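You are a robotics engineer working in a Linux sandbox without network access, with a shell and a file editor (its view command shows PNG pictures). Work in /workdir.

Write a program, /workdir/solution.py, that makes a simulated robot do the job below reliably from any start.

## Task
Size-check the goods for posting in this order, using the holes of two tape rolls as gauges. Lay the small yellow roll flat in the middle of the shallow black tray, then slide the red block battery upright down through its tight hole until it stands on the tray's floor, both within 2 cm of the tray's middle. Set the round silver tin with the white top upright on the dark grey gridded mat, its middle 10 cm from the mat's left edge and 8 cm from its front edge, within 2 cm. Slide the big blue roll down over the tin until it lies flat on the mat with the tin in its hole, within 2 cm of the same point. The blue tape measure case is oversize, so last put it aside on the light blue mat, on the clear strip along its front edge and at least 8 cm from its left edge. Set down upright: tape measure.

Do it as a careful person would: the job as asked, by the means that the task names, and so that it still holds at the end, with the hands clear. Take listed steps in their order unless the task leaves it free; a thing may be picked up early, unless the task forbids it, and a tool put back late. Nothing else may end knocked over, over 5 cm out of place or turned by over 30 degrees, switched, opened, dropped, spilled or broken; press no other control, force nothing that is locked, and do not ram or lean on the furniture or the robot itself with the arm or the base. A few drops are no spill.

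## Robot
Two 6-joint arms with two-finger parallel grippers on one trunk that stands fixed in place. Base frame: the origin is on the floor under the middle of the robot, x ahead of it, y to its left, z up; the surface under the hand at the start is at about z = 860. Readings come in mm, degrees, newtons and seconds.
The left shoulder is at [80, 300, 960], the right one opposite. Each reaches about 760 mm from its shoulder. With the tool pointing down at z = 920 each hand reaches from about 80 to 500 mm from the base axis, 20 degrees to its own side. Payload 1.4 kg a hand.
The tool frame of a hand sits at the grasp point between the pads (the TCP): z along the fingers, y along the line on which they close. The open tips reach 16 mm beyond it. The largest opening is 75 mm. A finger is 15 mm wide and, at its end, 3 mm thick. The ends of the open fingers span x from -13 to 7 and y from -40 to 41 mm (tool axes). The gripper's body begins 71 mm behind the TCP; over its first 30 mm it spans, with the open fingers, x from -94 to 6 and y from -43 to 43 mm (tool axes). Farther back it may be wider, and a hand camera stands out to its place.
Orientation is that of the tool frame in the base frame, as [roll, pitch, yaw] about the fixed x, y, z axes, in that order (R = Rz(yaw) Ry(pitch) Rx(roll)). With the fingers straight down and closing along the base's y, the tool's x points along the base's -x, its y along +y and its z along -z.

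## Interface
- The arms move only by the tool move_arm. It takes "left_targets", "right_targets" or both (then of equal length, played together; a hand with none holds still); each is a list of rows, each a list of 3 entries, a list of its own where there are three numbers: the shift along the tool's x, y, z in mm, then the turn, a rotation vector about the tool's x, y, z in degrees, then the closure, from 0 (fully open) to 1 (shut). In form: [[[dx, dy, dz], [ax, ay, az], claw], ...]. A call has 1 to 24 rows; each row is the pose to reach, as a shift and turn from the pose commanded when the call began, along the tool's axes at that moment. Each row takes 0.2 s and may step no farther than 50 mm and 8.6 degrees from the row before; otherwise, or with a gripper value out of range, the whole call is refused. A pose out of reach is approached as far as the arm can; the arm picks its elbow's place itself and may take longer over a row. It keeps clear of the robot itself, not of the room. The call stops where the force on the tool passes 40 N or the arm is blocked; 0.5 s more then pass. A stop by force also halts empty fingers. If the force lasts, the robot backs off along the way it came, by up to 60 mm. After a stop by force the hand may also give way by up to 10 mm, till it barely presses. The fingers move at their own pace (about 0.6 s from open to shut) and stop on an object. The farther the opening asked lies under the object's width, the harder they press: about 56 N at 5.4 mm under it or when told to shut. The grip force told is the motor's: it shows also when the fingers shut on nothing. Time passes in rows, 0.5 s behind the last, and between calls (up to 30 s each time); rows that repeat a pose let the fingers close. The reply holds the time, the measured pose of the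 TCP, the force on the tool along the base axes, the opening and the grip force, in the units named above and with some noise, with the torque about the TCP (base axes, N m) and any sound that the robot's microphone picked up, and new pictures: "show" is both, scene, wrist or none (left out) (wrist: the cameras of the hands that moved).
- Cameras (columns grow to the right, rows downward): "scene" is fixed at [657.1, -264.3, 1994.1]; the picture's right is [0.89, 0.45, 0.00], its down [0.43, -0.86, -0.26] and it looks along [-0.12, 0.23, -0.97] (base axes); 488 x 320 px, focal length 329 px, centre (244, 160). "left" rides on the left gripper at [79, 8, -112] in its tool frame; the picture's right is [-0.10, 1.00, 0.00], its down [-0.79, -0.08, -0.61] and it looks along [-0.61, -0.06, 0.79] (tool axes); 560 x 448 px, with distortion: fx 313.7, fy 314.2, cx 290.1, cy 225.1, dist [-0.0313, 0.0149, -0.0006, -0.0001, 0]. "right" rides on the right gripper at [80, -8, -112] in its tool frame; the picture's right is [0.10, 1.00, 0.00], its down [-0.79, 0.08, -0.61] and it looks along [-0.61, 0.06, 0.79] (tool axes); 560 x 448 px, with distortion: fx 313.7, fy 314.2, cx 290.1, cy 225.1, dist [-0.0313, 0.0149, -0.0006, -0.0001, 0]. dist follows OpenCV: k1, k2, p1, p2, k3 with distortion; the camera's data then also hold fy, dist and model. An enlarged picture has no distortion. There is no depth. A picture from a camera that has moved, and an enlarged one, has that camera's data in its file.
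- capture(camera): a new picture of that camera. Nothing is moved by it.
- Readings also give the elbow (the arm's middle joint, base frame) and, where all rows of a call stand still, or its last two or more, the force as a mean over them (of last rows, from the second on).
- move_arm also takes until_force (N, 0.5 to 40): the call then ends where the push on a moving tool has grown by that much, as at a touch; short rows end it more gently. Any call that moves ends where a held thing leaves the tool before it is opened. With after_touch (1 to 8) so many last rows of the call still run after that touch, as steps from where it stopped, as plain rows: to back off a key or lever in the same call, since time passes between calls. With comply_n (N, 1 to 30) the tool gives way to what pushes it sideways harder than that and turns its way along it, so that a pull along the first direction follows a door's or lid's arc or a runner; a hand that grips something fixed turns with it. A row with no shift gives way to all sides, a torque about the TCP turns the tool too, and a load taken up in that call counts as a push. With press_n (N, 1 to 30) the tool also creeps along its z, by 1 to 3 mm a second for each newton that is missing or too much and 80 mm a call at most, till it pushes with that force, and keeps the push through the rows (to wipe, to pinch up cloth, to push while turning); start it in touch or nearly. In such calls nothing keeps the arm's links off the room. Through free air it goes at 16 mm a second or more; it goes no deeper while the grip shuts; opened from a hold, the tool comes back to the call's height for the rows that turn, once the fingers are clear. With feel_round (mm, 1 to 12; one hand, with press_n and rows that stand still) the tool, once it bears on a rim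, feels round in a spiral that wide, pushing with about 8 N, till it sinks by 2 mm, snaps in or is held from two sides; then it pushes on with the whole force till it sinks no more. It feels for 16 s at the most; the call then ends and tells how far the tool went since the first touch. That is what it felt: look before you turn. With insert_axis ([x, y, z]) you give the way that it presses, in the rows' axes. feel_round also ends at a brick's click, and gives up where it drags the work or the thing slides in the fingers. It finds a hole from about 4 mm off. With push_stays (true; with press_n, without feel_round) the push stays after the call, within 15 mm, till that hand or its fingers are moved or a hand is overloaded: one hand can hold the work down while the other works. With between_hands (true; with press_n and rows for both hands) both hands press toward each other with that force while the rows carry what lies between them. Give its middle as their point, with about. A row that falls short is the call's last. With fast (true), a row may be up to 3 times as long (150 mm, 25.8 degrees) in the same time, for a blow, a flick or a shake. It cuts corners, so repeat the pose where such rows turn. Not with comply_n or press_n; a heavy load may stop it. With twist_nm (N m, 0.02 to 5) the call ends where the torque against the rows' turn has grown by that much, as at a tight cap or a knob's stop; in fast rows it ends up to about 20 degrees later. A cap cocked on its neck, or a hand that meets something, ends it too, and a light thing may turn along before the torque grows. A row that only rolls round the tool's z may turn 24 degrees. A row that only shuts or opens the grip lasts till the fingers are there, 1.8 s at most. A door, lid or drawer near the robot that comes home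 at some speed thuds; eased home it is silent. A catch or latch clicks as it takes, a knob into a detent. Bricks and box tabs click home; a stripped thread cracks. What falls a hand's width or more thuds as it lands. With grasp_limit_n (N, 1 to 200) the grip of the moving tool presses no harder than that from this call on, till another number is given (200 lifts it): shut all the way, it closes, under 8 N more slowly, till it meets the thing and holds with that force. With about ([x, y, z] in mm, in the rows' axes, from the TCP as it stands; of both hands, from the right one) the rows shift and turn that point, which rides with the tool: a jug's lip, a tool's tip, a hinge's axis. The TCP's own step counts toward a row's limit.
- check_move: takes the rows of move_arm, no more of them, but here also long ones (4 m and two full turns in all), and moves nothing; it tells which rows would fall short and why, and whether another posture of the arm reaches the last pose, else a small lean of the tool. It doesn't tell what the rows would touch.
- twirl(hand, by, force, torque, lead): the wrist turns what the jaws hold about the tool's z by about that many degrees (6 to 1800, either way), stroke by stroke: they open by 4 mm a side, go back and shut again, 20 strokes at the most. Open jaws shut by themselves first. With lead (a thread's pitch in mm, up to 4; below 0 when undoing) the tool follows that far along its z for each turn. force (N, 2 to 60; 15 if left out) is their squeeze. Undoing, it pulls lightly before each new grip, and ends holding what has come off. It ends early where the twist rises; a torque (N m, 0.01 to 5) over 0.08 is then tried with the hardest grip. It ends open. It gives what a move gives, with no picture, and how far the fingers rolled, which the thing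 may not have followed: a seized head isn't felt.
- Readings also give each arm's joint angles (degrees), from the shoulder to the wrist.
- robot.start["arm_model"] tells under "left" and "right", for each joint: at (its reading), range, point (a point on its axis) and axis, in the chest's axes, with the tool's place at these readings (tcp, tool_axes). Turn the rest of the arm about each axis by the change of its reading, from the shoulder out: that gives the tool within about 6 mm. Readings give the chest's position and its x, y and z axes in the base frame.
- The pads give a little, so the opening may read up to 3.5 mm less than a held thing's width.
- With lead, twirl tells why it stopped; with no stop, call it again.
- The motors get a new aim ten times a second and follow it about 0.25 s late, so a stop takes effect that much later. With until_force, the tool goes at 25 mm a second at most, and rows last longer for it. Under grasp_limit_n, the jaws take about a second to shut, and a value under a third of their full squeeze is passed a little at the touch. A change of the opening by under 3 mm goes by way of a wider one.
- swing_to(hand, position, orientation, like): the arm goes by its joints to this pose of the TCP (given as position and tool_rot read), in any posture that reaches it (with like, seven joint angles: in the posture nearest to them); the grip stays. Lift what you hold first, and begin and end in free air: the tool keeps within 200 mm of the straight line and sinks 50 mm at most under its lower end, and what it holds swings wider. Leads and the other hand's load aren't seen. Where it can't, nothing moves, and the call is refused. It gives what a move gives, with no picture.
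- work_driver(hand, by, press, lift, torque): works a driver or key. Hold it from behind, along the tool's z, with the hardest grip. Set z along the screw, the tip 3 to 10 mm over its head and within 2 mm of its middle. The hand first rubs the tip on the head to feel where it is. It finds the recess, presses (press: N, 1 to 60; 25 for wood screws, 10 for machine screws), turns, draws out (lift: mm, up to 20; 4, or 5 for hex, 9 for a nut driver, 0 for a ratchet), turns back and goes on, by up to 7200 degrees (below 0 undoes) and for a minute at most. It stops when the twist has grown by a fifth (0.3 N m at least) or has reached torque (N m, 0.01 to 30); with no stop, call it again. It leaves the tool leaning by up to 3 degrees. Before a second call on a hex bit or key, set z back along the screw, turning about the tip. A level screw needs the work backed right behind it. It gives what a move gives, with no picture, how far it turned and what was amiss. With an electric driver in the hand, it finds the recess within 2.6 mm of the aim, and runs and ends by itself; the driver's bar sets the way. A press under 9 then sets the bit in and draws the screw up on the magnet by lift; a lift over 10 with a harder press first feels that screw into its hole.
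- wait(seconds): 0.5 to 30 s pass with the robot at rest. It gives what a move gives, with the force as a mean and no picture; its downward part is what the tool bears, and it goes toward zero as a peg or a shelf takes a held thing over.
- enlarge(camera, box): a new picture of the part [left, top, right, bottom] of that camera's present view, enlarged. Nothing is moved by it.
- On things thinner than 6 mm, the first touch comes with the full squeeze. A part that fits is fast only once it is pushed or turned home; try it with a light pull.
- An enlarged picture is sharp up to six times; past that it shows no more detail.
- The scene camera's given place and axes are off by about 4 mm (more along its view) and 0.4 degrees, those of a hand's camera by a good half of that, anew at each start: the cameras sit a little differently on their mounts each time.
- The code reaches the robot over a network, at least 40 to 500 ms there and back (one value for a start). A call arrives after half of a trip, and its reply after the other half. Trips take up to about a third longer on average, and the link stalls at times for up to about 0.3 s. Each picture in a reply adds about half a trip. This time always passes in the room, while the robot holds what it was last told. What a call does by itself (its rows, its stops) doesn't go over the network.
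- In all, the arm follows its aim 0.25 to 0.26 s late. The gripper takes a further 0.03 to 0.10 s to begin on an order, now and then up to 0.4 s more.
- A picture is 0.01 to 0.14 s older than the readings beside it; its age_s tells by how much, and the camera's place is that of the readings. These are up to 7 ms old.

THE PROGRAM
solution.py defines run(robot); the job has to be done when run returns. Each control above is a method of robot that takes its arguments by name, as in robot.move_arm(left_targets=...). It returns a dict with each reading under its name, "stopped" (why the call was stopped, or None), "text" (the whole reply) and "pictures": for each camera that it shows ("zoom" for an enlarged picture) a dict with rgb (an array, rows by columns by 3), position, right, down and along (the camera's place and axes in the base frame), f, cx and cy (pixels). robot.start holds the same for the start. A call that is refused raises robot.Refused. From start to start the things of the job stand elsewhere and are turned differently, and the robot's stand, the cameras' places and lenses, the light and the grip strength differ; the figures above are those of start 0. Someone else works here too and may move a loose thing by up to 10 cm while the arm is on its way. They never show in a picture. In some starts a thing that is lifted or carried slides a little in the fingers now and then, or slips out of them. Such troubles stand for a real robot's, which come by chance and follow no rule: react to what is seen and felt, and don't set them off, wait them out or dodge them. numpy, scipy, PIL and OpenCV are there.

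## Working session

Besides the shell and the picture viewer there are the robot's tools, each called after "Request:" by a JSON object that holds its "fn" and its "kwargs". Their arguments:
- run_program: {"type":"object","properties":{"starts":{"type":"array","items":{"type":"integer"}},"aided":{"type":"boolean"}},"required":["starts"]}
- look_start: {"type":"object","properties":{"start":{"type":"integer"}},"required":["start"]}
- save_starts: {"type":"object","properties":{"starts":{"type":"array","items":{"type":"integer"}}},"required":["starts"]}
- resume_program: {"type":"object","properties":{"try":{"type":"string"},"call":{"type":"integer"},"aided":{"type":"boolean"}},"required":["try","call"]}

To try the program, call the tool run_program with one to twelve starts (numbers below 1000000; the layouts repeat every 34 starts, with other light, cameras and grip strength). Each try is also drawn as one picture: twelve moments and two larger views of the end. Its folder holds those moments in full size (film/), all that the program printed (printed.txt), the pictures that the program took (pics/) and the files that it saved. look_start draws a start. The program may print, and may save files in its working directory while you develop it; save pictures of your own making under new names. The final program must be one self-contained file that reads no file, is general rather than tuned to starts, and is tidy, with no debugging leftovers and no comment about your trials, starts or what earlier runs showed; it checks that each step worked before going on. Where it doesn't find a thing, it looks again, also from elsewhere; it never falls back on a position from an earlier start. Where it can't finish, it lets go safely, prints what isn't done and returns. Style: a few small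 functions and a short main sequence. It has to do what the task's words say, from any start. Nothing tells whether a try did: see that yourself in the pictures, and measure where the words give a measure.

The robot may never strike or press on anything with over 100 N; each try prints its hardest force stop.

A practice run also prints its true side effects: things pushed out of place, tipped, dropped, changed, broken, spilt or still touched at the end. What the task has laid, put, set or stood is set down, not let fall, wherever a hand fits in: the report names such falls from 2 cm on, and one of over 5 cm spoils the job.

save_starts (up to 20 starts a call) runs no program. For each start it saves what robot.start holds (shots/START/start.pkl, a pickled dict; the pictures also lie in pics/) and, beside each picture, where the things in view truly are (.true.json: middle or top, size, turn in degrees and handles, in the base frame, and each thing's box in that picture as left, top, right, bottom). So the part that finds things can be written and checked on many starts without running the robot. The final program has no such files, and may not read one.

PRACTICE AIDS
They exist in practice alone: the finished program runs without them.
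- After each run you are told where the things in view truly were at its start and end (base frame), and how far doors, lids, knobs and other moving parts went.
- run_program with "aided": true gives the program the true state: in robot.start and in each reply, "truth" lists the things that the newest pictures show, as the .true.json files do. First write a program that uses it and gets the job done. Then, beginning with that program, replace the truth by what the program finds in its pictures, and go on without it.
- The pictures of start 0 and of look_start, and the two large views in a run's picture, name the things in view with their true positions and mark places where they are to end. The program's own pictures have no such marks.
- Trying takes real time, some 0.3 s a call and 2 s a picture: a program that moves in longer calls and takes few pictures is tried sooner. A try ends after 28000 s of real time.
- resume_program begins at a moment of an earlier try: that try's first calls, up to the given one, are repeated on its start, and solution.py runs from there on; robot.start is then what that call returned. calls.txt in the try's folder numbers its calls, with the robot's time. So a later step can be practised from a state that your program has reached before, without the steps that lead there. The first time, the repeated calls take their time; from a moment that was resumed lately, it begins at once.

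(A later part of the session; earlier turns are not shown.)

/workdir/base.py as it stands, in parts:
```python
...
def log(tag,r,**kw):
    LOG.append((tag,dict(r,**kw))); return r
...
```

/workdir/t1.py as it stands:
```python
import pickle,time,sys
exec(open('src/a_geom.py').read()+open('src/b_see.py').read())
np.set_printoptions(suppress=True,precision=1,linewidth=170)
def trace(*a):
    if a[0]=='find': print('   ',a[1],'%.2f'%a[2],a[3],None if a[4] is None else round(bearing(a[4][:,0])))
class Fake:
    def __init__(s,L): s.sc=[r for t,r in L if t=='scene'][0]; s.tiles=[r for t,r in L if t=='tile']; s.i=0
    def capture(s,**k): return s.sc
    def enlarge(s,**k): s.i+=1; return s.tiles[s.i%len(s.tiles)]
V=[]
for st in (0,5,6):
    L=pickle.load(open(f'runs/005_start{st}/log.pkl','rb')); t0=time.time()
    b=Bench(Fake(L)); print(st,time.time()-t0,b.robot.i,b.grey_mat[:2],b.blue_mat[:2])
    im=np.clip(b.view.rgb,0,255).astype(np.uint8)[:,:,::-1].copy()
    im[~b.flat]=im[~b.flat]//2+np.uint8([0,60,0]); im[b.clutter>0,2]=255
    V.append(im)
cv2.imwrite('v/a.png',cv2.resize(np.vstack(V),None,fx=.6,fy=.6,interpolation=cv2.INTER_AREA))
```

```bash
cd /workdir; cat t3.py; echo ----; cat t6.py; echo ----; cat t4.py; echo; cat tab.py; python3 tab.py | head -40; ls runs/005_start0; cat runs/005_start0/printed.txt | tail -40
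```

```text
import pickle,time,sys
exec(open('t1.py').read().split('V=[]')[0])
def trace(*a): pass
from scipy.optimize import least_squares
views=[]
for st,yaw in ((0,-71),(5,113),(6,-57)):
    L=pickle.load(open(f'runs/005_start{st}/log.pkl','rb'))
    b=Bench(Fake(L))
    T={t['name']:t for t in L[0][1]['truth'] if 'centre' in t}
    p=np.array(T['tape measure']['centre'])+(b.yellow.p+b.battery.p)/2-(np.array(T['insulating tape']['centre'])+T['block battery']['centre'])/2; p[2]=860
    R=turn(yaw*UP)
    views.append((b.view,colours(b.view.rgb)['dark'],p,R))
    for r in [r for t,r in L[1:] if r.get('side')=='right' and 'right' in r.get('pictures',{})]:
        c=Camera(r['pictures']['right']); pp=np.array(r['right_position']); RR=Rotation.from_euler('xyz',r['right_tool_rot'],degrees=True).as_matrix()
        for sg in(1,-1): c.free&=~c.covered(finger_points(75,sg)@RR.T+pp,9)
        c.free[330:]=False
        c=locate(c,b,(10,3),48)
        if c is None: print('nofix'); continue
        e,f,_=expected_picture(c,b); m=f&c.free
        c.rgb*=np.median(e[m]/(c.rgb[m]+1),axis=0)
        if (c.covered(b.case.body@R.T+p)&c.free).sum()>2500: views.append((c,colours(c.rgb)['dark'],p,R))
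print(len(views))
def model(x):
    a,h1,H,w1,w2,e,w3=x
    t=np.radians(np.arange(0,181,10))
    side=[*zip(a*np.sign(np.cos(t))*np.abs(np.cos(t))**e,h1+(H-h1)*np.sin(t)),(-a,0),(a,0)]
    t=np.radians(np.arange(0,360,20))
    return np.array([[x,y,z] for x,z in side for y in(-w1,w1)]+[[x,y,z] for x,z in zip(26*np.cos(t),30+26*np.sin(t)) for y in(-w2,w2)])
def ev(x,show=False):
    M=model(x); S=[];V=[]
    for c,im,p,R in views:
        p2,R2,s=fit_outline(c,im,M,p,R,[15,15,0,0,0,20]); S.append(s)
        if show:
            print('%.2f'%s,(p2-p)@R,'%.1f'%turn_of(R2@R.T)[2],end=' | ')
            U=c.project(outline(c,M,p2,R2)[0]@R2.T+p2); o=np.clip(c.rgb,0,255).astype(np.uint8)[:,:,::-1].copy()
            sc=200/np.ptp(U,axis=0).max()/1.2; A=np.array([[sc,0,100-sc*U[:,0].mean()],[0,sc,100-sc*U[:,1].mean()]])
            o=cv2.warpAffine(o,A,(200,200))
            for u in U@A[:,:2].T+A[:,2]: cv2.circle(o,tuple(np.round(u).astype(int)),1,(0,255,0),-1)
            V.append(o)
    if show:
        V=(V+[V[0]*0]*14)[:14]; cv2.imwrite('v/a.png',np.vstack([np.hstack(V[:7]),np.hstack(V[7:])]))
    return np.mean(S)
x=np.array([35,22,65,15,17,1,0.]); best=ev(x)
for it in range(4):
    for i,d in enumerate([1,5,1.5,1,1,.15]):
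        for sg in(1,-1):
            y=x.copy(); y[i]+=sg*d*(1 if it<2 else .5); v=ev(y)
            if v>best: best,x=v,y; break
print(x.round(2).tolist(),best); ev(x,True)
----
import os
exec(open('t1.py').read().split('V=[]')[0])
out={};V=[]
for i in sorted(int(x) for x in os.listdir('shots')):
    d=pickle.load(open(f'shots/{i}/start.pkl','rb'))
    for s in('left','right'):
        c=Camera(d['pictures'][s]); p=np.array(d[s+'_position']); R=Rotation.from_euler('xyz',d[s+'_tool_rot'],degrees=True).as_matrix()
        g=cv2.GaussianBlur(c.rgb[...,0],(0,0),.7); row=[]
        for sg in(-1,1):
            u=c.project(np.array([7,sg*39,16.])@R.T+p); a,b=np.round(u).astype(int)
            w=g[b-25:b+25,a-22:a+22]; th=(np.median(w[:5])+np.percentile(w,5))/2
            W=cv2.resize(w,None,fx=4,fy=4,interpolation=cv2.INTER_CUBIC)<th
            n,lab=cv2.connectedComponents(W.astype(np.uint8)); k=np.bincount(lab[-1][lab[-1]>0]).argmax() if (lab[-1]>0).any() else 0
            ys,xs=np.nonzero(lab==k); t=ys<ys.min()+12
            row+=[(xs[t].mean()+.5)/4-.5+a-22-u[0],(ys.min())/4-.5+b-25-u[1]]
            if i<4: V.append(cv2.resize(c.rgb[b-25:b+25,a-22:a+22,::-1],None,fx=2,fy=2))
        out.setdefault(s,[]).append(row)
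for s in out:
    o=np.array(out[s]); print(s,np.median(o,0),'sd',o.std(0)); print(np.c_[(o[:,0]+o[:,2])/2,(o[:,1]+o[:,3])/2,o[:,2]-o[:,0],o[:,3]-o[:,1]].T)
----
exec(open('t3.py').read().split('x=np.array([35')[0])
views=[v for v in views if (v[0].covered(case_points()@v[3].T+v[2])&v[0].free).sum()>2000]
def model(x):
    a,h1,H,w1,w2,e,w3=x[:7]
    t=np.radians(np.arange(0,181,10))
    side=[*zip(w3*np.sign(np.cos(t))*np.abs(np.cos(t))**e,h1+(H-h1)*np.sin(t)),(-a,0),(a,0)]
    t=np.radians(np.arange(0,360,20))
    return np.array([[x,y,z] for x,z in side for y in(-w1,w1)]+[[x,y,z] for x,z in zip(26*np.cos(t),30+26*np.sin(t)) for y in(-w2,w2)])+[x[7],x[8],0]
x=np.array([35,25,66,16,18,1,35.,0,0])
for it in range(3):
    E=[]
    for c,im,p,R in views:
        l,n=outline(c,model(x),p,R); U=c.project(l@R.T+p); sc=c.f[0]/np.linalg.norm(p-c.p)
        off,f,v=edges_near(c,im,U,n,int(7*sc)); k=f&v
        E.append(((U+n*off[:,None])[k],n[k],sc))
    def res(x):
        M=model(x)
        return np.concatenate([((U*n).sum(1)-(c.project(M@R.T+p)@n.T).max(0))/sc for (U,n,sc),(c,im,p,R) in zip(E,views)])
    r=least_squares(res,x,loss='cauchy',f_scale=1.,diff_step=None); x=r.x; print(x.round(2).tolist(),np.median(np.abs(r.fun)))
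x[7:]=0
print(ev(x,True))

import json,glob,os,pickle
ids=sorted(int(x) for x in os.listdir('shots'))
for nm in ['insulating tape','antistatic tray','block battery','alcohol pad tin','masking tape','tape measure','gridded bench mat','blue mat front']:
    print(nm)
    for i in ids:
        T={}
        for c in ['scene','left','right']:
            for t in json.load(open(f'shots/{i}/pics/000_{c}.true.json'))['things']:
                if t['name']==nm and (nm=='blue mat front' or 'centre' in t):
                    if not T: T=t
        print('  ',i,T.get('centre',T.get('top')),T.get('size'),T.get('yaw'),T.get('tilt'),T.get('foot_top_z'),T.get('box'))
insulating tape
   0 [563.0, -150.0, 869.0] [62.0, 62.0, 19.0] -162.0 0 [860.0, 879.0] [226, 194, 244, 213]
   1 [485.0, -176.0, 869.0] [62.0, 62.0, 19.0] 5.0 0 [860.0, 879.0] [201, 208, 221, 229]
   2 [550.0, -167.0, 869.0] [62.0, 62.0, 19.0] 46.0 0 [860.0, 879.0] [223, 204, 241, 223]
   3 [477.0, -185.0, 869.0] [62.0, 62.0, 19.0] 169.0 0 [860.0, 879.0] [270, 183, 294, 207]
   4 [485.0, -222.0, 869.0] [62.0, 62.0, 19.0] -106.0 0 [860.0, 879.0] [227, 199, 245, 215]
   5 [532.0, -158.0, 869.0] [62.0, 62.0, 19.0] -97.0 0 [860.0, 879.0] [226, 199, 245, 218]
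   6 [479.0, -156.0, 869.0] [62.0, 62.0, 19.0] 114.0 0 [860.0, 879.0] [164, 138, 187, 160]
   7 [475.0, -101.0, 869.0] [62.0, 62.0, 19.0] -176.0 0 [860.0, 879.0] [190, 196, 213, 219]
   8 [527.0, -187.0, 869.0] [62.0, 62.0, 19.0] -104.0 0 [860.0, 879.0] [308, 174, 332, 198]
   9 [523.0, -102.0, 869.0] [62.0, 62.0, 19.0] -26.0 0 [860.0, 879.0] [267, 156, 282, 171]
   11 [543.0, -105.0, 869.0] [62.0, 62.0, 19.0] 45.0 0 [860.0, 879.0] [215, 195, 232, 212]
   12 [497.0, -145.0, 869.0] [62.0, 62.0, 19.0] 95.0 0 [860.0, 879.0] [202, 202, 222, 222]
   14 [479.0, -197.0, 869.0] [62.0, 62.0, 19.0] -76.0 0 [860.0, 879.0] [181, 207, 206, 231]
   15 [491.0, -178.0, 869.0] [62.0, 62.0, 19.0] -58.0 0 [860.0, 879.0] [196, 128, 214, 146]
   16 [484.0, -142.0, 869.0] [62.0, 62.0, 19.0] 101.0 0 [860.0, 879.0] [234, 99, 252, 118]
   17 [496.0, -199.0, 869.0] [62.0, 62.0, 19.0] 53.0 0 [860.0, 879.0] [207, 204, 226, 224]
   18 [473.0, -124.0, 869.0] [62.0, 62.0, 19.0] 28.0 0 [860.0, 879.0] [248, 108, 265, 127]
   19 [472.0, -138.0, 869.0] [62.0, 62.0, 19.0] 5.0 0 [860.0, 879.0] [213, 135, 228, 151]
   20 [476.0, -175.0, 869.0] [62.0, 62.0, 19.0] -45.0 0 [860.0, 879.0] [229, 108, 249, 128]
   21 [507.0, -173.0, 869.0] [62.0, 62.0, 19.0] -94.0 0 [860.0, 879.0] [208, 129, 230, 152]
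   22 [479.0, -190.0, 869.0] [62.0, 62.0, 19.0] -105.0 0 [860.0, 879.0] [238, 222, 262, 246]
   23 [497.0, -149.0, 869.0] [62.0, 62.0, 19.0] -49.0 0 [860.0, 879.0] [226, 191, 244, 209]
   24 [474.0, -153.0, 869.0] [62.0, 62.0, 19.0] 156.0 0 [860.0, 879.0] [218, 199, 236, 218]
   25 [527.0, -200.0, 869.0] [62.0, 62.0, 19.0] 157.0 0 [860.0, 879.0] [259, 112, 279, 132]
antistatic tray
   0 [530.0, -10.0, 871.0] [150.0, 110.0, 22.0] -90.0 0 [860.0, 882.0] [222, 139, 267, 189]
   1 [480.0, -10.0, 871.0] [150.0, 110.0, 22.0] -90.0 0 [860.0, 882.0] [199, 144, 241, 194]
   2 [530.0, -10.0, 871.0] [150.0, 110.0, 22.0] -90.0 0 [860.0, 882.0] [198, 147, 237, 195]
   3 [480.0, -60.0, 871.0] [150.0, 110.0, 22.0] -90.0 0 [860.0, 882.0] [205, 151, 270, 207]
   4 [480.0, -60.0, 871.0] [150.0, 110.0, 22.0] -90.0 0 [860.0, 882.0] [201, 142, 241, 190]
   5 [480.0, -10.0, 871.0] [150.0, 110.0, 22.0] -90.0 0 [860.0, 882.0] [191, 148, 231, 196]
   6 [480.0, -10.0, 871.0] [150.0, 110.0, 22.0] -90.0 0 [860.0, 882.0] [190, 143, 254, 200]
   7 [480.0, 40.0, 871.0] [150.0, 110.0, 22.0] -90.0 0 [860.0, 882.0] [212, 151, 275, 211]
   8 [480.0, -60.0, 871.0] [150.0, 110.0, 22.0] -90.0 0 [860.0, 882.0] [241, 169, 302, 219]
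   9 [530.0, 40.0, 871.0] [150.0, 110.0, 22.0] -90.0 0 [860.0, 882.0] [222, 149, 258, 176]
   11 [530.0, 40.0, 871.0] [150.0, 110.0, 22.0] -90.0 0 [860.0, 882.0] [213, 143, 252, 189]
   12 [480.0, -10.0, 871.0] [150.0, 110.0, 22.0] -90.0 0 [860.0, 882.0] [190, 146, 227, 193]
   14 [480.0, -60.0, 871.0] [150.0, 110.0, 22.0] -90.0 0 [860.0, 882.0] [202, 156, 270, 221]
   15 [480.0, -10.0, 871.0] [150.0, 110.0, 22.0] -90.0 0 [860.0, 882.0] [225, 105, 271, 141]
calls.txt
film
film.png
log.pkl
pics
printed.txt
solution.py
fine right [480. -40. 950.] err [0.6 3.2 0.2] dq [ 0.3  0.5 -1.   0.5  0.   0.3] ik 0.0 [2.4, 2.2, 1.4] 75.1 None 106.5
fine right [480.  -41.5 950. ] err [-0.8  2.5 -2.6] dq [ 0.3  0.7 -0.8  0.6  0.1  0.4] ik 0.0 [0.4, 0.7, -0.8] 75.1 None 107.4
fine right [480. -43. 950.] err [-1.   1.8 -4.3] dq [ 0.3  0.8 -0.6  0.6  0.1  0.4] ik 0.0 [4.7, 3.9, 1.9] 75.1 None 108.3
fine right [480.  -44.5 950. ] err [-0.8  2.5 -4.7] dq [ 0.4  1.  -0.8  0.7  0.2  0.5] ik 0.0 [4.2, 3.4, 1.6] 75.1 None 109.2
fine right [480. -46. 950.] err [-1.9  1.7 -5.5] dq [ 0.3  0.8 -0.4  0.6  0.3  0.5] ik 0.0 [3.4, 3.2, 1.1] 75.1 None 110.1
fine right [480.  -47.5 950. ] err [-1.6  1.3 -5.2] dq [ 0.3  0.8 -0.4  0.6  0.3  0.5] ik 0.0 [5.3, 4.0, 1.6] 75.1 None 111.1
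fine right [480. -49. 950.] err [-0.7  1.4 -4.9] dq [ 0.3  1.  -0.7  0.7  0.4  0.5] ik 0.0 [2.3, 2.7, 0.6] 75.1 None 112.0
fine right [480.  -47.5 950. ] err [-0.7 -0.1 -4.9] dq [ 0.1  0.8 -0.4  0.6  0.4  0.4] ik 0.0 [2.3, 2.2, 0.1] 75.1 None 112.9
fine right [480. -46. 950.] err [-1.  -1.1 -4.9] dq [ 0.   0.6 -0.1  0.5  0.3  0.2] ik 0.0 [1.3, 0.7, -0.9] 75.1 None 113.8
fine right [480.  -44.5 950. ] err [-1.4 -2.4 -5. ] dq [-0.1  0.4  0.2  0.4  0.2  0.1] ik 0.0 [-0.1, 0.4, -0.6] 75.1 None 114.8
fine right [480. -43. 950.] err [-1.2 -2.6 -4.3] dq [-0.1  0.2  0.3  0.3  0.1 -0.1] ik 0.0 [-2.0, -0.8, -2.2] 75.1 None 115.7
fine right [480.  -41.5 950. ] err [-0.8 -3.  -3.1] dq [-0.3  0.   0.4  0.2  0.  -0.2] ik 0.0 [-2.3, -1.2, -0.7] 75.1 None 116.6
fine right [480. -40. 950.] err [ 0.2 -3.4 -0.9] dq [-0.3 -0.2  0.3  0.1 -0.1 -0.3] ik 0.0 [-3.0, -3.1, -2.2] 75.1 None 117.6
fine right [480.  -40.  951.5] err [ 1.  -2.2 -0.2] dq [-0.2 -0.2  0.2 -0.2 -0.1 -0.3] ik 0.0 [-1.3, -2.2, -1.3] 75.1 None 118.5
fine right [480. -40. 953.] err [ 0.7 -2.4 -0.9] dq [-0.2 -0.2  0.4 -0.2 -0.1 -0.3] ik 0.0 [-3.1, -3.4, -2.2] 75.1 None 119.4
fine right [480.  -40.  954.5] err [ 0.8 -1.6  0. ] dq [-0.1 -0.2  0.2 -0.2 -0.1 -0.3] ik 0.0 [0.5, 0.2, -0.9] 75.1 None 120.4
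fine right [480. -40. 956.] err [ 0.4 -1.3 -0.4] dq [-0.1 -0.2  0.2 -0.2 -0.1 -0.3] ik 0.0 [-3.6, -3.0, -0.7] 75.1 None 121.4
fine right [480.  -40.  957.5] err [ 0.1 -1.3 -1.1] dq [-0.1 -0.2  0.4 -0.2  0.  -0.3] ik 0.0 [-2.4, -3.2, -2.2] 75.1 None 122.3
fine right [480. -40. 959.] err [-0.2 -1.4 -2.4] dq [-0.1 -0.2  0.7 -0.5  0.  -0.3] ik 0.0 [-3.8, -2.9, -3.5] 75.1 None 123.2
fine right [480.  -40.  957.5] err [ 0.4 -1.3 -0.2] dq [-0.1 -0.2  0.3 -0.1 -0.1 -0.3] ik 0.0 [-2.9, -0.8, -2.2] 75.1 None 124.1
fine right [480. -40. 956.] err [ 0.5 -1.4  1.3] dq [-0.1 -0.2 -0.   0.2 -0.1 -0.3] ik 0.0 [-1.2, -1.0, -1.0] 75.1 None 125.0
fine right [480.  -40.  954.5] err [ 0.5 -1.1  2.8] dq [-0.1 -0.2 -0.4  0.5 -0.1 -0.3] ik 0.0 [0.1, -0.3, 0.8] 75.1 None 125.8
fine right [480. -40. 953.] err [ 0.9 -0.9  4.3] dq [-0.1 -0.1 -0.7  0.7 -0.1 -0.3] ik 0.0 [0.8, 1.5, 1.3] 75.1 None 126.7
fine right [480.  -40.  951.5] err [ 0.7 -1.   3.5] dq [-0.1 -0.2 -0.6  0.6 -0.1 -0.3] ik 0.0 [0.9, -0.2, 1.5] 75.1 None 127.7
fine right [480. -40. 950.] err [ 0.5 -0.8  3.4] dq [-0.1 -0.2 -0.6  0.7 -0.1 -0.3] ik 0.0 [2.7, 0.3, 1.4] 75.1 None 128.6
fine right [480.  -40.  948.5] err [ 0.2 -1.1  3.9] dq [-0.1 -0.2 -0.7  0.8  0.  -0.3] ik 0.0 [1.7, 0.8, 2.1] 75.1 None 129.5
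fine right [480. -40. 947.] err [-0.2 -1.3  3. ] dq [-0.1 -0.2 -0.6  0.7 -0.1 -0.3] ik 0.0 [1.7, -0.3, 0.6] 75.1 None 130.4
fine right [480.  -40.  945.5] err [-0.3 -1.3  2.7] dq [-0.1 -0.2 -0.4  0.7  0.  -0.2] ik 0.0 [2.4, 1.4, 2.3] 75.1 None 131.3
fine right [480. -40. 944.] err [ 0.1 -1.1  4.2] dq [-0.1 -0.2 -0.7  0.9  0.  -0.2] ik 0.0 [1.0, 0.5, 1.7] 75.1 None 132.2
fine right [480.  -40.  942.5] err [ 1.  -0.6  5.5] dq [-0.1 -0.1 -0.9  0.8  0.  -0.2] ik 0.0 [1.8, 0.8, 1.9] 75.1 None 133.2
fine right [480. -40. 941.] err [ 0.  -1.   3.9] dq [-0.  -0.2 -0.6  0.8  0.  -0.2] ik 0.0 [2.6, 0.6, 1.3] 75.1 None 134.1
fine right [480.  -40.  942.5] err [ 0.  -1.   2.4] dq [-0.  -0.2 -0.3  0.5  0.  -0.2] ik 0.0 [0.0, 0.8, 0.4] 75.1 None 135.0
fine right [480. -40. 944.] err [-0.1 -1.   1. ] dq [-0.  -0.2 -0.   0.2  0.  -0.2] ik 0.0 [-1.0, -1.1, -1.1] 75.1 None 135.9
fine right [480.  -40.  945.5] err [-0.2 -1.1 -0.5] dq [-0.  -0.2  0.3 -0.1  0.  -0.2] ik 0.0 [-2.0, -1.0, -2.0] 75.1 None 136.8
fine right [480. -40. 947.] err [-0.5 -1.6 -2.1] dq [-0.1 -0.2  0.6 -0.4 -0.1 -0.3] ik 0.0 [-2.9, -1.4, -1.5] 75.1 None 137.8
fine right [480.  -40.  948.5] err [-0.1 -1.1 -1.5] dq [-0.1 -0.1  0.6 -0.4 -0.1 -0.2] ik 0.0 [-2.0, -1.7, -1.5] 75.1 None 138.7
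fine right [480. -40. 950.] err [-0.5 -1.1 -2.3] dq [-0.  -0.2  0.7 -0.3  0.  -0.2] ik 0.0 [-2.3, -1.7, -1.5] 75.1 None 139.6
go right [ 400. -300. 1000.] err [-0.3  2.9 -4.7] dq [ 0.4  0.5  0.4 -0.2 -0.1  0.4] ik 0.0 [-3.0, -0.2, -3.7] 75.1 None 142.5
go right [ 330. -480. 1000.] err [-1.5  1.9 -2.4] dq [ 0.3 -0.2  0.7 -0.1  0.3  0.1] ik 0.0 [2.1, -1.8, 0.1] 75.1 None 145.0
go right [ 150. -600. 1000.] err [0.4 0.2 0.1] dq [ 0.1 -0.3  0.2 -0.2  0.2  0.1] ik 0.0 [1.8, -2.4, 1.9] 75.1 None 147.5Traceback (most recent call last):
  File "/workdir/tab.py", line 11, in <module>
    print('  ',i,T.get('centre',T.get('top')),T.get('size'),T.get('yaw'),T.get('tilt'),T.get('foot_top_z'),T.get('box'))
    ~~~~~^^^^^^^^^^^^^^^^^^^^^^^^^^^^^^^^^^^^^^^^^^^^^^^^^^^^^^^^^^^^^^^^^^^^^^^^^^^^^^^^^^^^^^^^^^^^^^^^^^^^^^^^^^^^^^^
BrokenPipeError: [Errno 32] Broken pipe
```

View /workdir/start0/pics/000_scene.png

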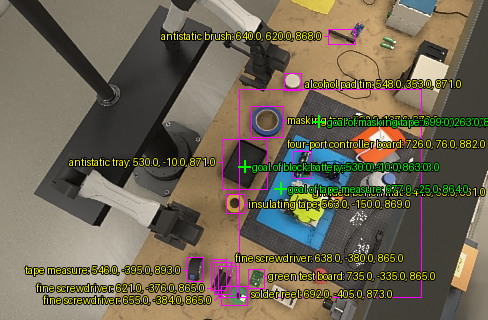

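```bash
cd /workdir; python3 t1.py; python3 - <<'E'
import pickle
d=pickle.load(open('shots/0/start.pkl','rb'))
print({k:(v if k not in('pictures','text','arm_model','truth') else '...') for k,v in d.items()})
print(d['arm_model']['right'])
print({k:v for k,v in d['pictures']['right'].items() if k!='rgb'})
L=pickle.load(open('runs/005_start0/log.pkl','rb'))
for t in L[0][1]['truth']: print(t)
E
```

```text
    tray 1.00 [528.3  -2.4 860. ] 90
    yellow roll 1.00 [ 561.7 -143.1  860. ] 0
    battery 0.87 [ 457.1 -334.9  860. ] 90
    tin 0.99 [547.  361.5 860. ] 0
    blue roll 1.00 [530.2 175.2 860. ] 0
    tape measure 0.75 [ 542.9 -389.5  860. ] 112
0 2.0514090061187744 8 (array([618.1, 371.9, 862. ]), array([ 618.1, -230.1,  862. ])) (array([647.4, 177.5, 864. ]), array([ 651.4, -160.2,  864. ]))
    tray 1.00 [475.9  -6.5 860. ] 90
    yellow roll 1.00 [ 527.8 -155.8  860. ] 0
    battery 0.87 [ 437.1 -138.2  860. ] 113
    tin 1.00 [479.8 351.4 860. ] 0
    blue roll 1.00 [501.3 199.7 860. ] 0
    tape measure 0.88 [ 490.6 -370.7  860. ] 114
5 2.0491857528686523 8 (array([566.6, 368. , 862. ]), array([ 564.6, -234.9,  862. ])) (array([595. , 173.6, 864. ]), array([ 599. , -165.7,  864. ]))
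    tray 1.00 [483.9 -11.4 860. ] 90
    yellow roll 1.00 [ 483.2 -157.8  860. ] 0
    battery 0.97 [ 426.  -250.3  860. ] -6
    tin 0.99 [531.7 352.2 860. ] 0
    blue roll 1.00 [491.9 162.9 860. ] 0
    tape measure 0.80 [ 512.2 -379.3  860. ] 123
6 2.118666887283325 9 (array([575.6, 363. , 862. ]), array([ 571.8, -237.9,  862. ])) (array([601.7, 168.9, 864. ]), array([ 607.7, -169.1,  864. ]))
{'stopped': None, 'text': '...', 'clock': 0.0, 'left_position': [394.1, 298.5, 886.9], 'left_tool_rot': [180.0, -0.7, 179.4], 'left_contact_force': [-1.0, -0.2, 0.0], 'left_moment': [0.04, 0.06, 0.0], 'left_width': 75.0, 'left_grip_force': 0.0, 'left_joint angles': [0.3, 26.7, 0.0, 93.0, 61.1, 90.0, -0.3], 'left_elbow': [199.7, 296.8, 1193.3], 'right_position': [397.7, -300.9, 885.3], 'right_tool_rot': [179.6, 0.3, -179.9], 'right_contact_force': [-0.9, 0.5, 0.8], 'right_moment': [0.01, -0.01, 0.03], 'right_width': 75.1, 'right_grip_force': 0.0, 'right_joint angles': [-0.2, 26.7, 0.0, 93.3, 59.8, 89.6, -0.3], 'right_elbow': [199.8, -298.3, 1193.9], 'chest position': [-0.1, 0.1, 960.1], 'chest axes': [[1.0, 0.0, 0.0], [0.0, 1.0, 0.0], [0.0, 0.0, 1.0]], 'pictures': '...', 'arm_model': '...'}
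{'at': [-0.24, 26.66, 0.0, 93.27, 59.79, 89.62, -0.33], 'range': [[-148.0, 173.0], [-88.0, 118.0], [0.0, 0.0], [2.0, 175.0], [-88.0, 88.0], [2.0, 178.0], [-118.0, 118.0]], 'point': [[60.0, -300.0, -40.9], [80.0, -300.1, 0.0], [80.0, -300.1, 0.0], [198.5, -300.6, 235.9], [440.7, -301.6, 165.7], [480.6, -301.8, 91.9], [441.2, -301.4, 56.4]], 'axis': [[0.0, 0.0, 1.0], [0.0042, 1.0, 0.0], [0.0, 0.0, 0.0], [0.0042, 1.0, 0.0], [0.0042, 1.0, 0.0], [-1.0, 0.0042, -0.0048], [0.0049, 0.0065, -1.0]], 'slides': [False, False, False, False, False, False, False], 'tcp': [397.9, -300.6, -74.8], 'tool_axes': [[-1.0, -0.0015, -0.0049], [-0.0016, 1.0, 0.0065], [0.0049, 0.0065, -1.0]]}
{'position': array([ 317.5, -309.4,  996.4]), 'right': array([-0.0988,  0.9951,  0.0054]), 'down': array([0.7839, 0.0745, 0.6164]), 'along': array([ 0.6129,  0.0652, -0.7874]), 'f': 313.7, 'cx': 290.1, 'cy': 225.1, 'fy': 314.2, 'dist': array([-0.0313,  0.0149, -0.0006, -0.0001,  0.    ]), 'model': 'radial', 'age_s': 0.03}
{'name': 'insulating tape', 'centre': [563.0, -150.0, 869.0], 'size': [62.0, 62.0, 19.0], 'yaw': -162.0, 'tilt': 0, 'foot_top_z': [860.0, 879.0]}
{'name': 'antistatic tray', 'top': [530.0, -10.0, 863.0], 'size': [142.0, 102.0], 'yaw': -90.0}
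{'name': 'block battery', 'centre': [458.0, -341.0, 884.0], 'size': [26.0, 18.0, 48.0], 'yaw': 90.0, 'tilt': 0, 'foot_top_z': [860.0, 908.0]}
{'name': 'alcohol pad tin', 'centre': [548.0, 353.0, 871.0], 'size': [60.0, 58.0, 23.0], 'yaw': 97.0, 'tilt': 0, 'foot_top_z': [860.0, 883.0]}
{'name': 'gridded bench mat', 'centre': [844.0, 63.0, 861.0], 'size': [600.0, 450.0, 2.0], 'yaw': -90.0, 'tilt': 0, 'foot_top_z': [860.0, 862.0]}
{'name': 'masking tape', 'centre': [532.0, 167.0, 872.0], 'size': [112.0, 112.0, 25.0], 'yaw': 135.0, 'tilt': 0, 'foot_top_z': [860.0, 885.0]}
{'name': 'tape measure', 'centre': [546.0, -395.0, 893.0], 'size': [72.0, 32.0, 67.0], 'yaw': -71.0, 'tilt': 1, 'foot_top_z': [860.0, 927.0]}
{'name': 'blue mat front', 'top': [677.0, -25.0, 864.0], 'size': [250.0, 52.0], 'yaw': -90.0}
{'name': 'fine screwdriver', 'centre': [621.0, -376.0, 865.0], 'size': [108.0, 10.0, 10.0], 'yaw': 92.0, 'tilt': 0, 'foot_top_z': [860.0, 870.0]}
{'name': 'fine screwdriver', 'centre': [638.0, -380.0, 865.0], 'size': [108.0, 10.0, 10.0], 'yaw': 90.0, 'tilt': 0, 'foot_top_z': [860.0, 870.0]}
{'name': 'fine screwdriver', 'centre': [655.0, -384.0, 865.0], 'size': [108.0, 10.0, 10.0], 'yaw': 88.0, 'tilt': 0, 'foot_top_z': [860.0, 870.0]}
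{'name': 'antistatic tray', 'centre': [530.0, -10.0, 871.0], 'size': [150.0, 110.0, 22.0], 'yaw': -90.0, 'tilt': 0, 'foot_top_z': [860.0, 882.0]}
{'name': 'solder reel', 'centre': [692.0, -405.0, 873.0], 'size': [54.0, 79.0, 26.0], 'yaw': -90.0, 'tilt': 0, 'foot_top_z': [860.0, 886.0]}
{'name': 'green test board', 'centre': [735.0, -335.0, 865.0], 'size': [50.0, 36.0, 10.0], 'yaw': -86.0, 'tilt': 0, 'foot_top_z': [860.0, 870.0]}
{'name': 'four-port controller board', 'centre': [726.0, 76.0, 882.0], 'size': [103.0, 65.0, 37.0], 'yaw': -90.0, 'tilt': 0, 'foot_top_z': [864.0, 901.0]}
{'name': 'antistatic brush', 'centre': [640.0, 620.0, 868.0], 'size': [110.0, 12.0, 17.0], 'yaw': 0.0, 'tilt': 0, 'foot_top_z': [860.0, 877.0]}
```

View /workdir/v/a.png

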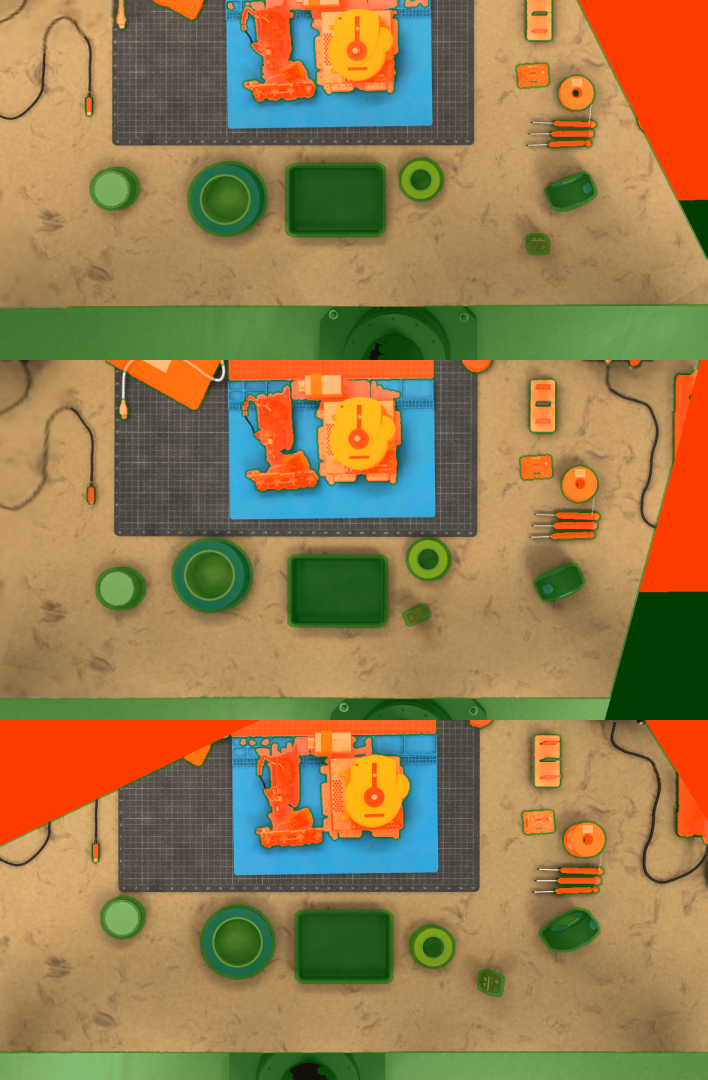

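```bash
cd /workdir; python3 - <<'E'
import pickle,glob
L=pickle.load(open('runs/005_start0/log.pkl','rb'))
r=[r for t,r in L if t=='scene'][0]
print(list(r), r['text'][:600])
r=[r for t,r in L if t=='tile'][0]
print(list(r), r['text'][:600]); print({k:v for k,v in r['pictures']['zoom'].items() if k!='rgb'})
print(L[3][1]['text'][:1200])
S=set()
for f in glob.glob('runs/*/log.pkl'):
    for t,r in pickle.load(open(f,'rb')):
        if r.get('stopped'): S.add(r['stopped'])
print(S)
L=pickle.load(open('runs/007_start3/log.pkl','rb')) if glob.glob('runs/007_start3/log.pkl') else []
for t,r in L:
    if t=='pic': print({k:{a:b for a,b in v.items() if a!='rgb'} for k,v in r['pictures'].items()},[v['rgb'].shape for v in r['pictures'].values()])
E
head -20 runs/005_start0/calls.txt | cut -c1-200; ls runs/005_start0/pics | head
```

```text
['stopped', 'text', 'taken', 'truth', 'pictures'] taken
['stopped', 'text', '3.68 times; it has an f, cx and cy of its own', 'truth', 'pictures'] 3.68 times; it has an f, cx and cy of its own
{'position': array([ 657.1, -264.3, 1994.1]), 'right': array([0.8939, 0.4482, 0.    ]), 'down': array([ 0.4326, -0.8629, -0.2614]), 'along': array([-0.1172,  0.2337, -0.9652]), 'f': 1210.3, 'cx': 458.9, 'cy': 422.2, 'age_s': 0.115}
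clock: 5.1
left_position: [150.7, 603.1, 998.9]
left_tool_rot: [179.8, 10.0, -107.8]
left_contact_force: [0.4, 2.5, 1.9]
left_moment: [0.07, -0.02, 0.03]
left_width: 75.0
left_grip_force: 0.1
left_joint angles: [-73.2, 10.3, 0.0, 88.2, 71.5, 90.0, -1.0]
left_elbow: [80.9, 366.1, 1220.7]
right_position: [396.3, -300.4, 993.5]
right_tool_rot: [179.7, -0.4, -179.9]
right_contact_force: [-1.0, -1.0, -1.5]
right_moment: [0.02, -0.05, 0.04]
right_width: 75.1
right_grip_force: 0.0
right_joint angles: [-0.2, 25.0, 0.0, 70.9, 84.4, 89.7, -0.3]
right_elbow: [194.3, -298.3, 1197.9]
right joints allow a turn about the tool's z of: [120.0, -120.0]
chest position: [-0.1, 0.1, 960.1]
chest axes: [[1.0, 0.0, 0.0], [0.0, 1.0, 0.0], [0.0, 0.0, 1.0]]
set()
{'left': {'position': array([ 423.6,  237.3, 1107.3]), 'right': array([0.9819, 0.1806, 0.0561]), 'down': array([ 0.0018, -0.3057,  0.9522]), 'along': array([ 0.1892, -0.9348, -0.3005]), 'f': 313.7, 'cx': 290.1, 'cy': 225.1, 'fy': 314.2, 'dist': array([-0.0313,  0.0149, -0.0006, -0.0001,  0.    ]), 'model': 'radial', 'age_s': 0.03}} [(448, 560, 3)]
{'zoom': {'position': array([ 423.6,  237.3, 1107.3]), 'right': array([0.9819, 0.1806, 0.0563]), 'down': array([ 0.0016, -0.3056,  0.9522]), 'along': array([ 0.1893, -0.9348, -0.3003]), 'f': 669.8, 'cx': 347.6, 'cy': 267.2, 'age_s': 0.048}} [(445, 560, 3)]
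{'zoom': {'position': array([ 423.7,  237.4, 1107.4]), 'right': array([0.9819, 0.1808, 0.0566]), 'down': array([ 0.0014, -0.3055,  0.9522]), 'along': array([ 0.1896, -0.9348, -0.3002]), 'f': 669.8, 'cx': 310.9, 'cy': 202.1, 'age_s': 0.039}} [(445, 560, 3)]
1 1.6 s move_arm
2 3.4 s swing_to
3 5.1 s move_arm
4 6.9 s swing_to
5 7.1 s capture
6 7.4 s enlarge
7 7.7 s enlarge
8 8.0 s enlarge
9 8.5 s enlarge
10 8.8 s enlarge
11 9.1 s enlarge
12 9.3 s enlarge
13 9.7 s enlarge
14 12.3 s move_arm
15 14.7 s move_arm
16 16.5 s move_arm
17 18.1 s move_arm
18 20.1 s move_arm
19 21.9 s move_arm
20 24.4 s move_arm
000_left.json
000_left.png
000_right.json
000_right.png
000_scene.json
000_scene.png
006_scene.json
006_scene.png
007_zoom.json
007_zoom.png
```

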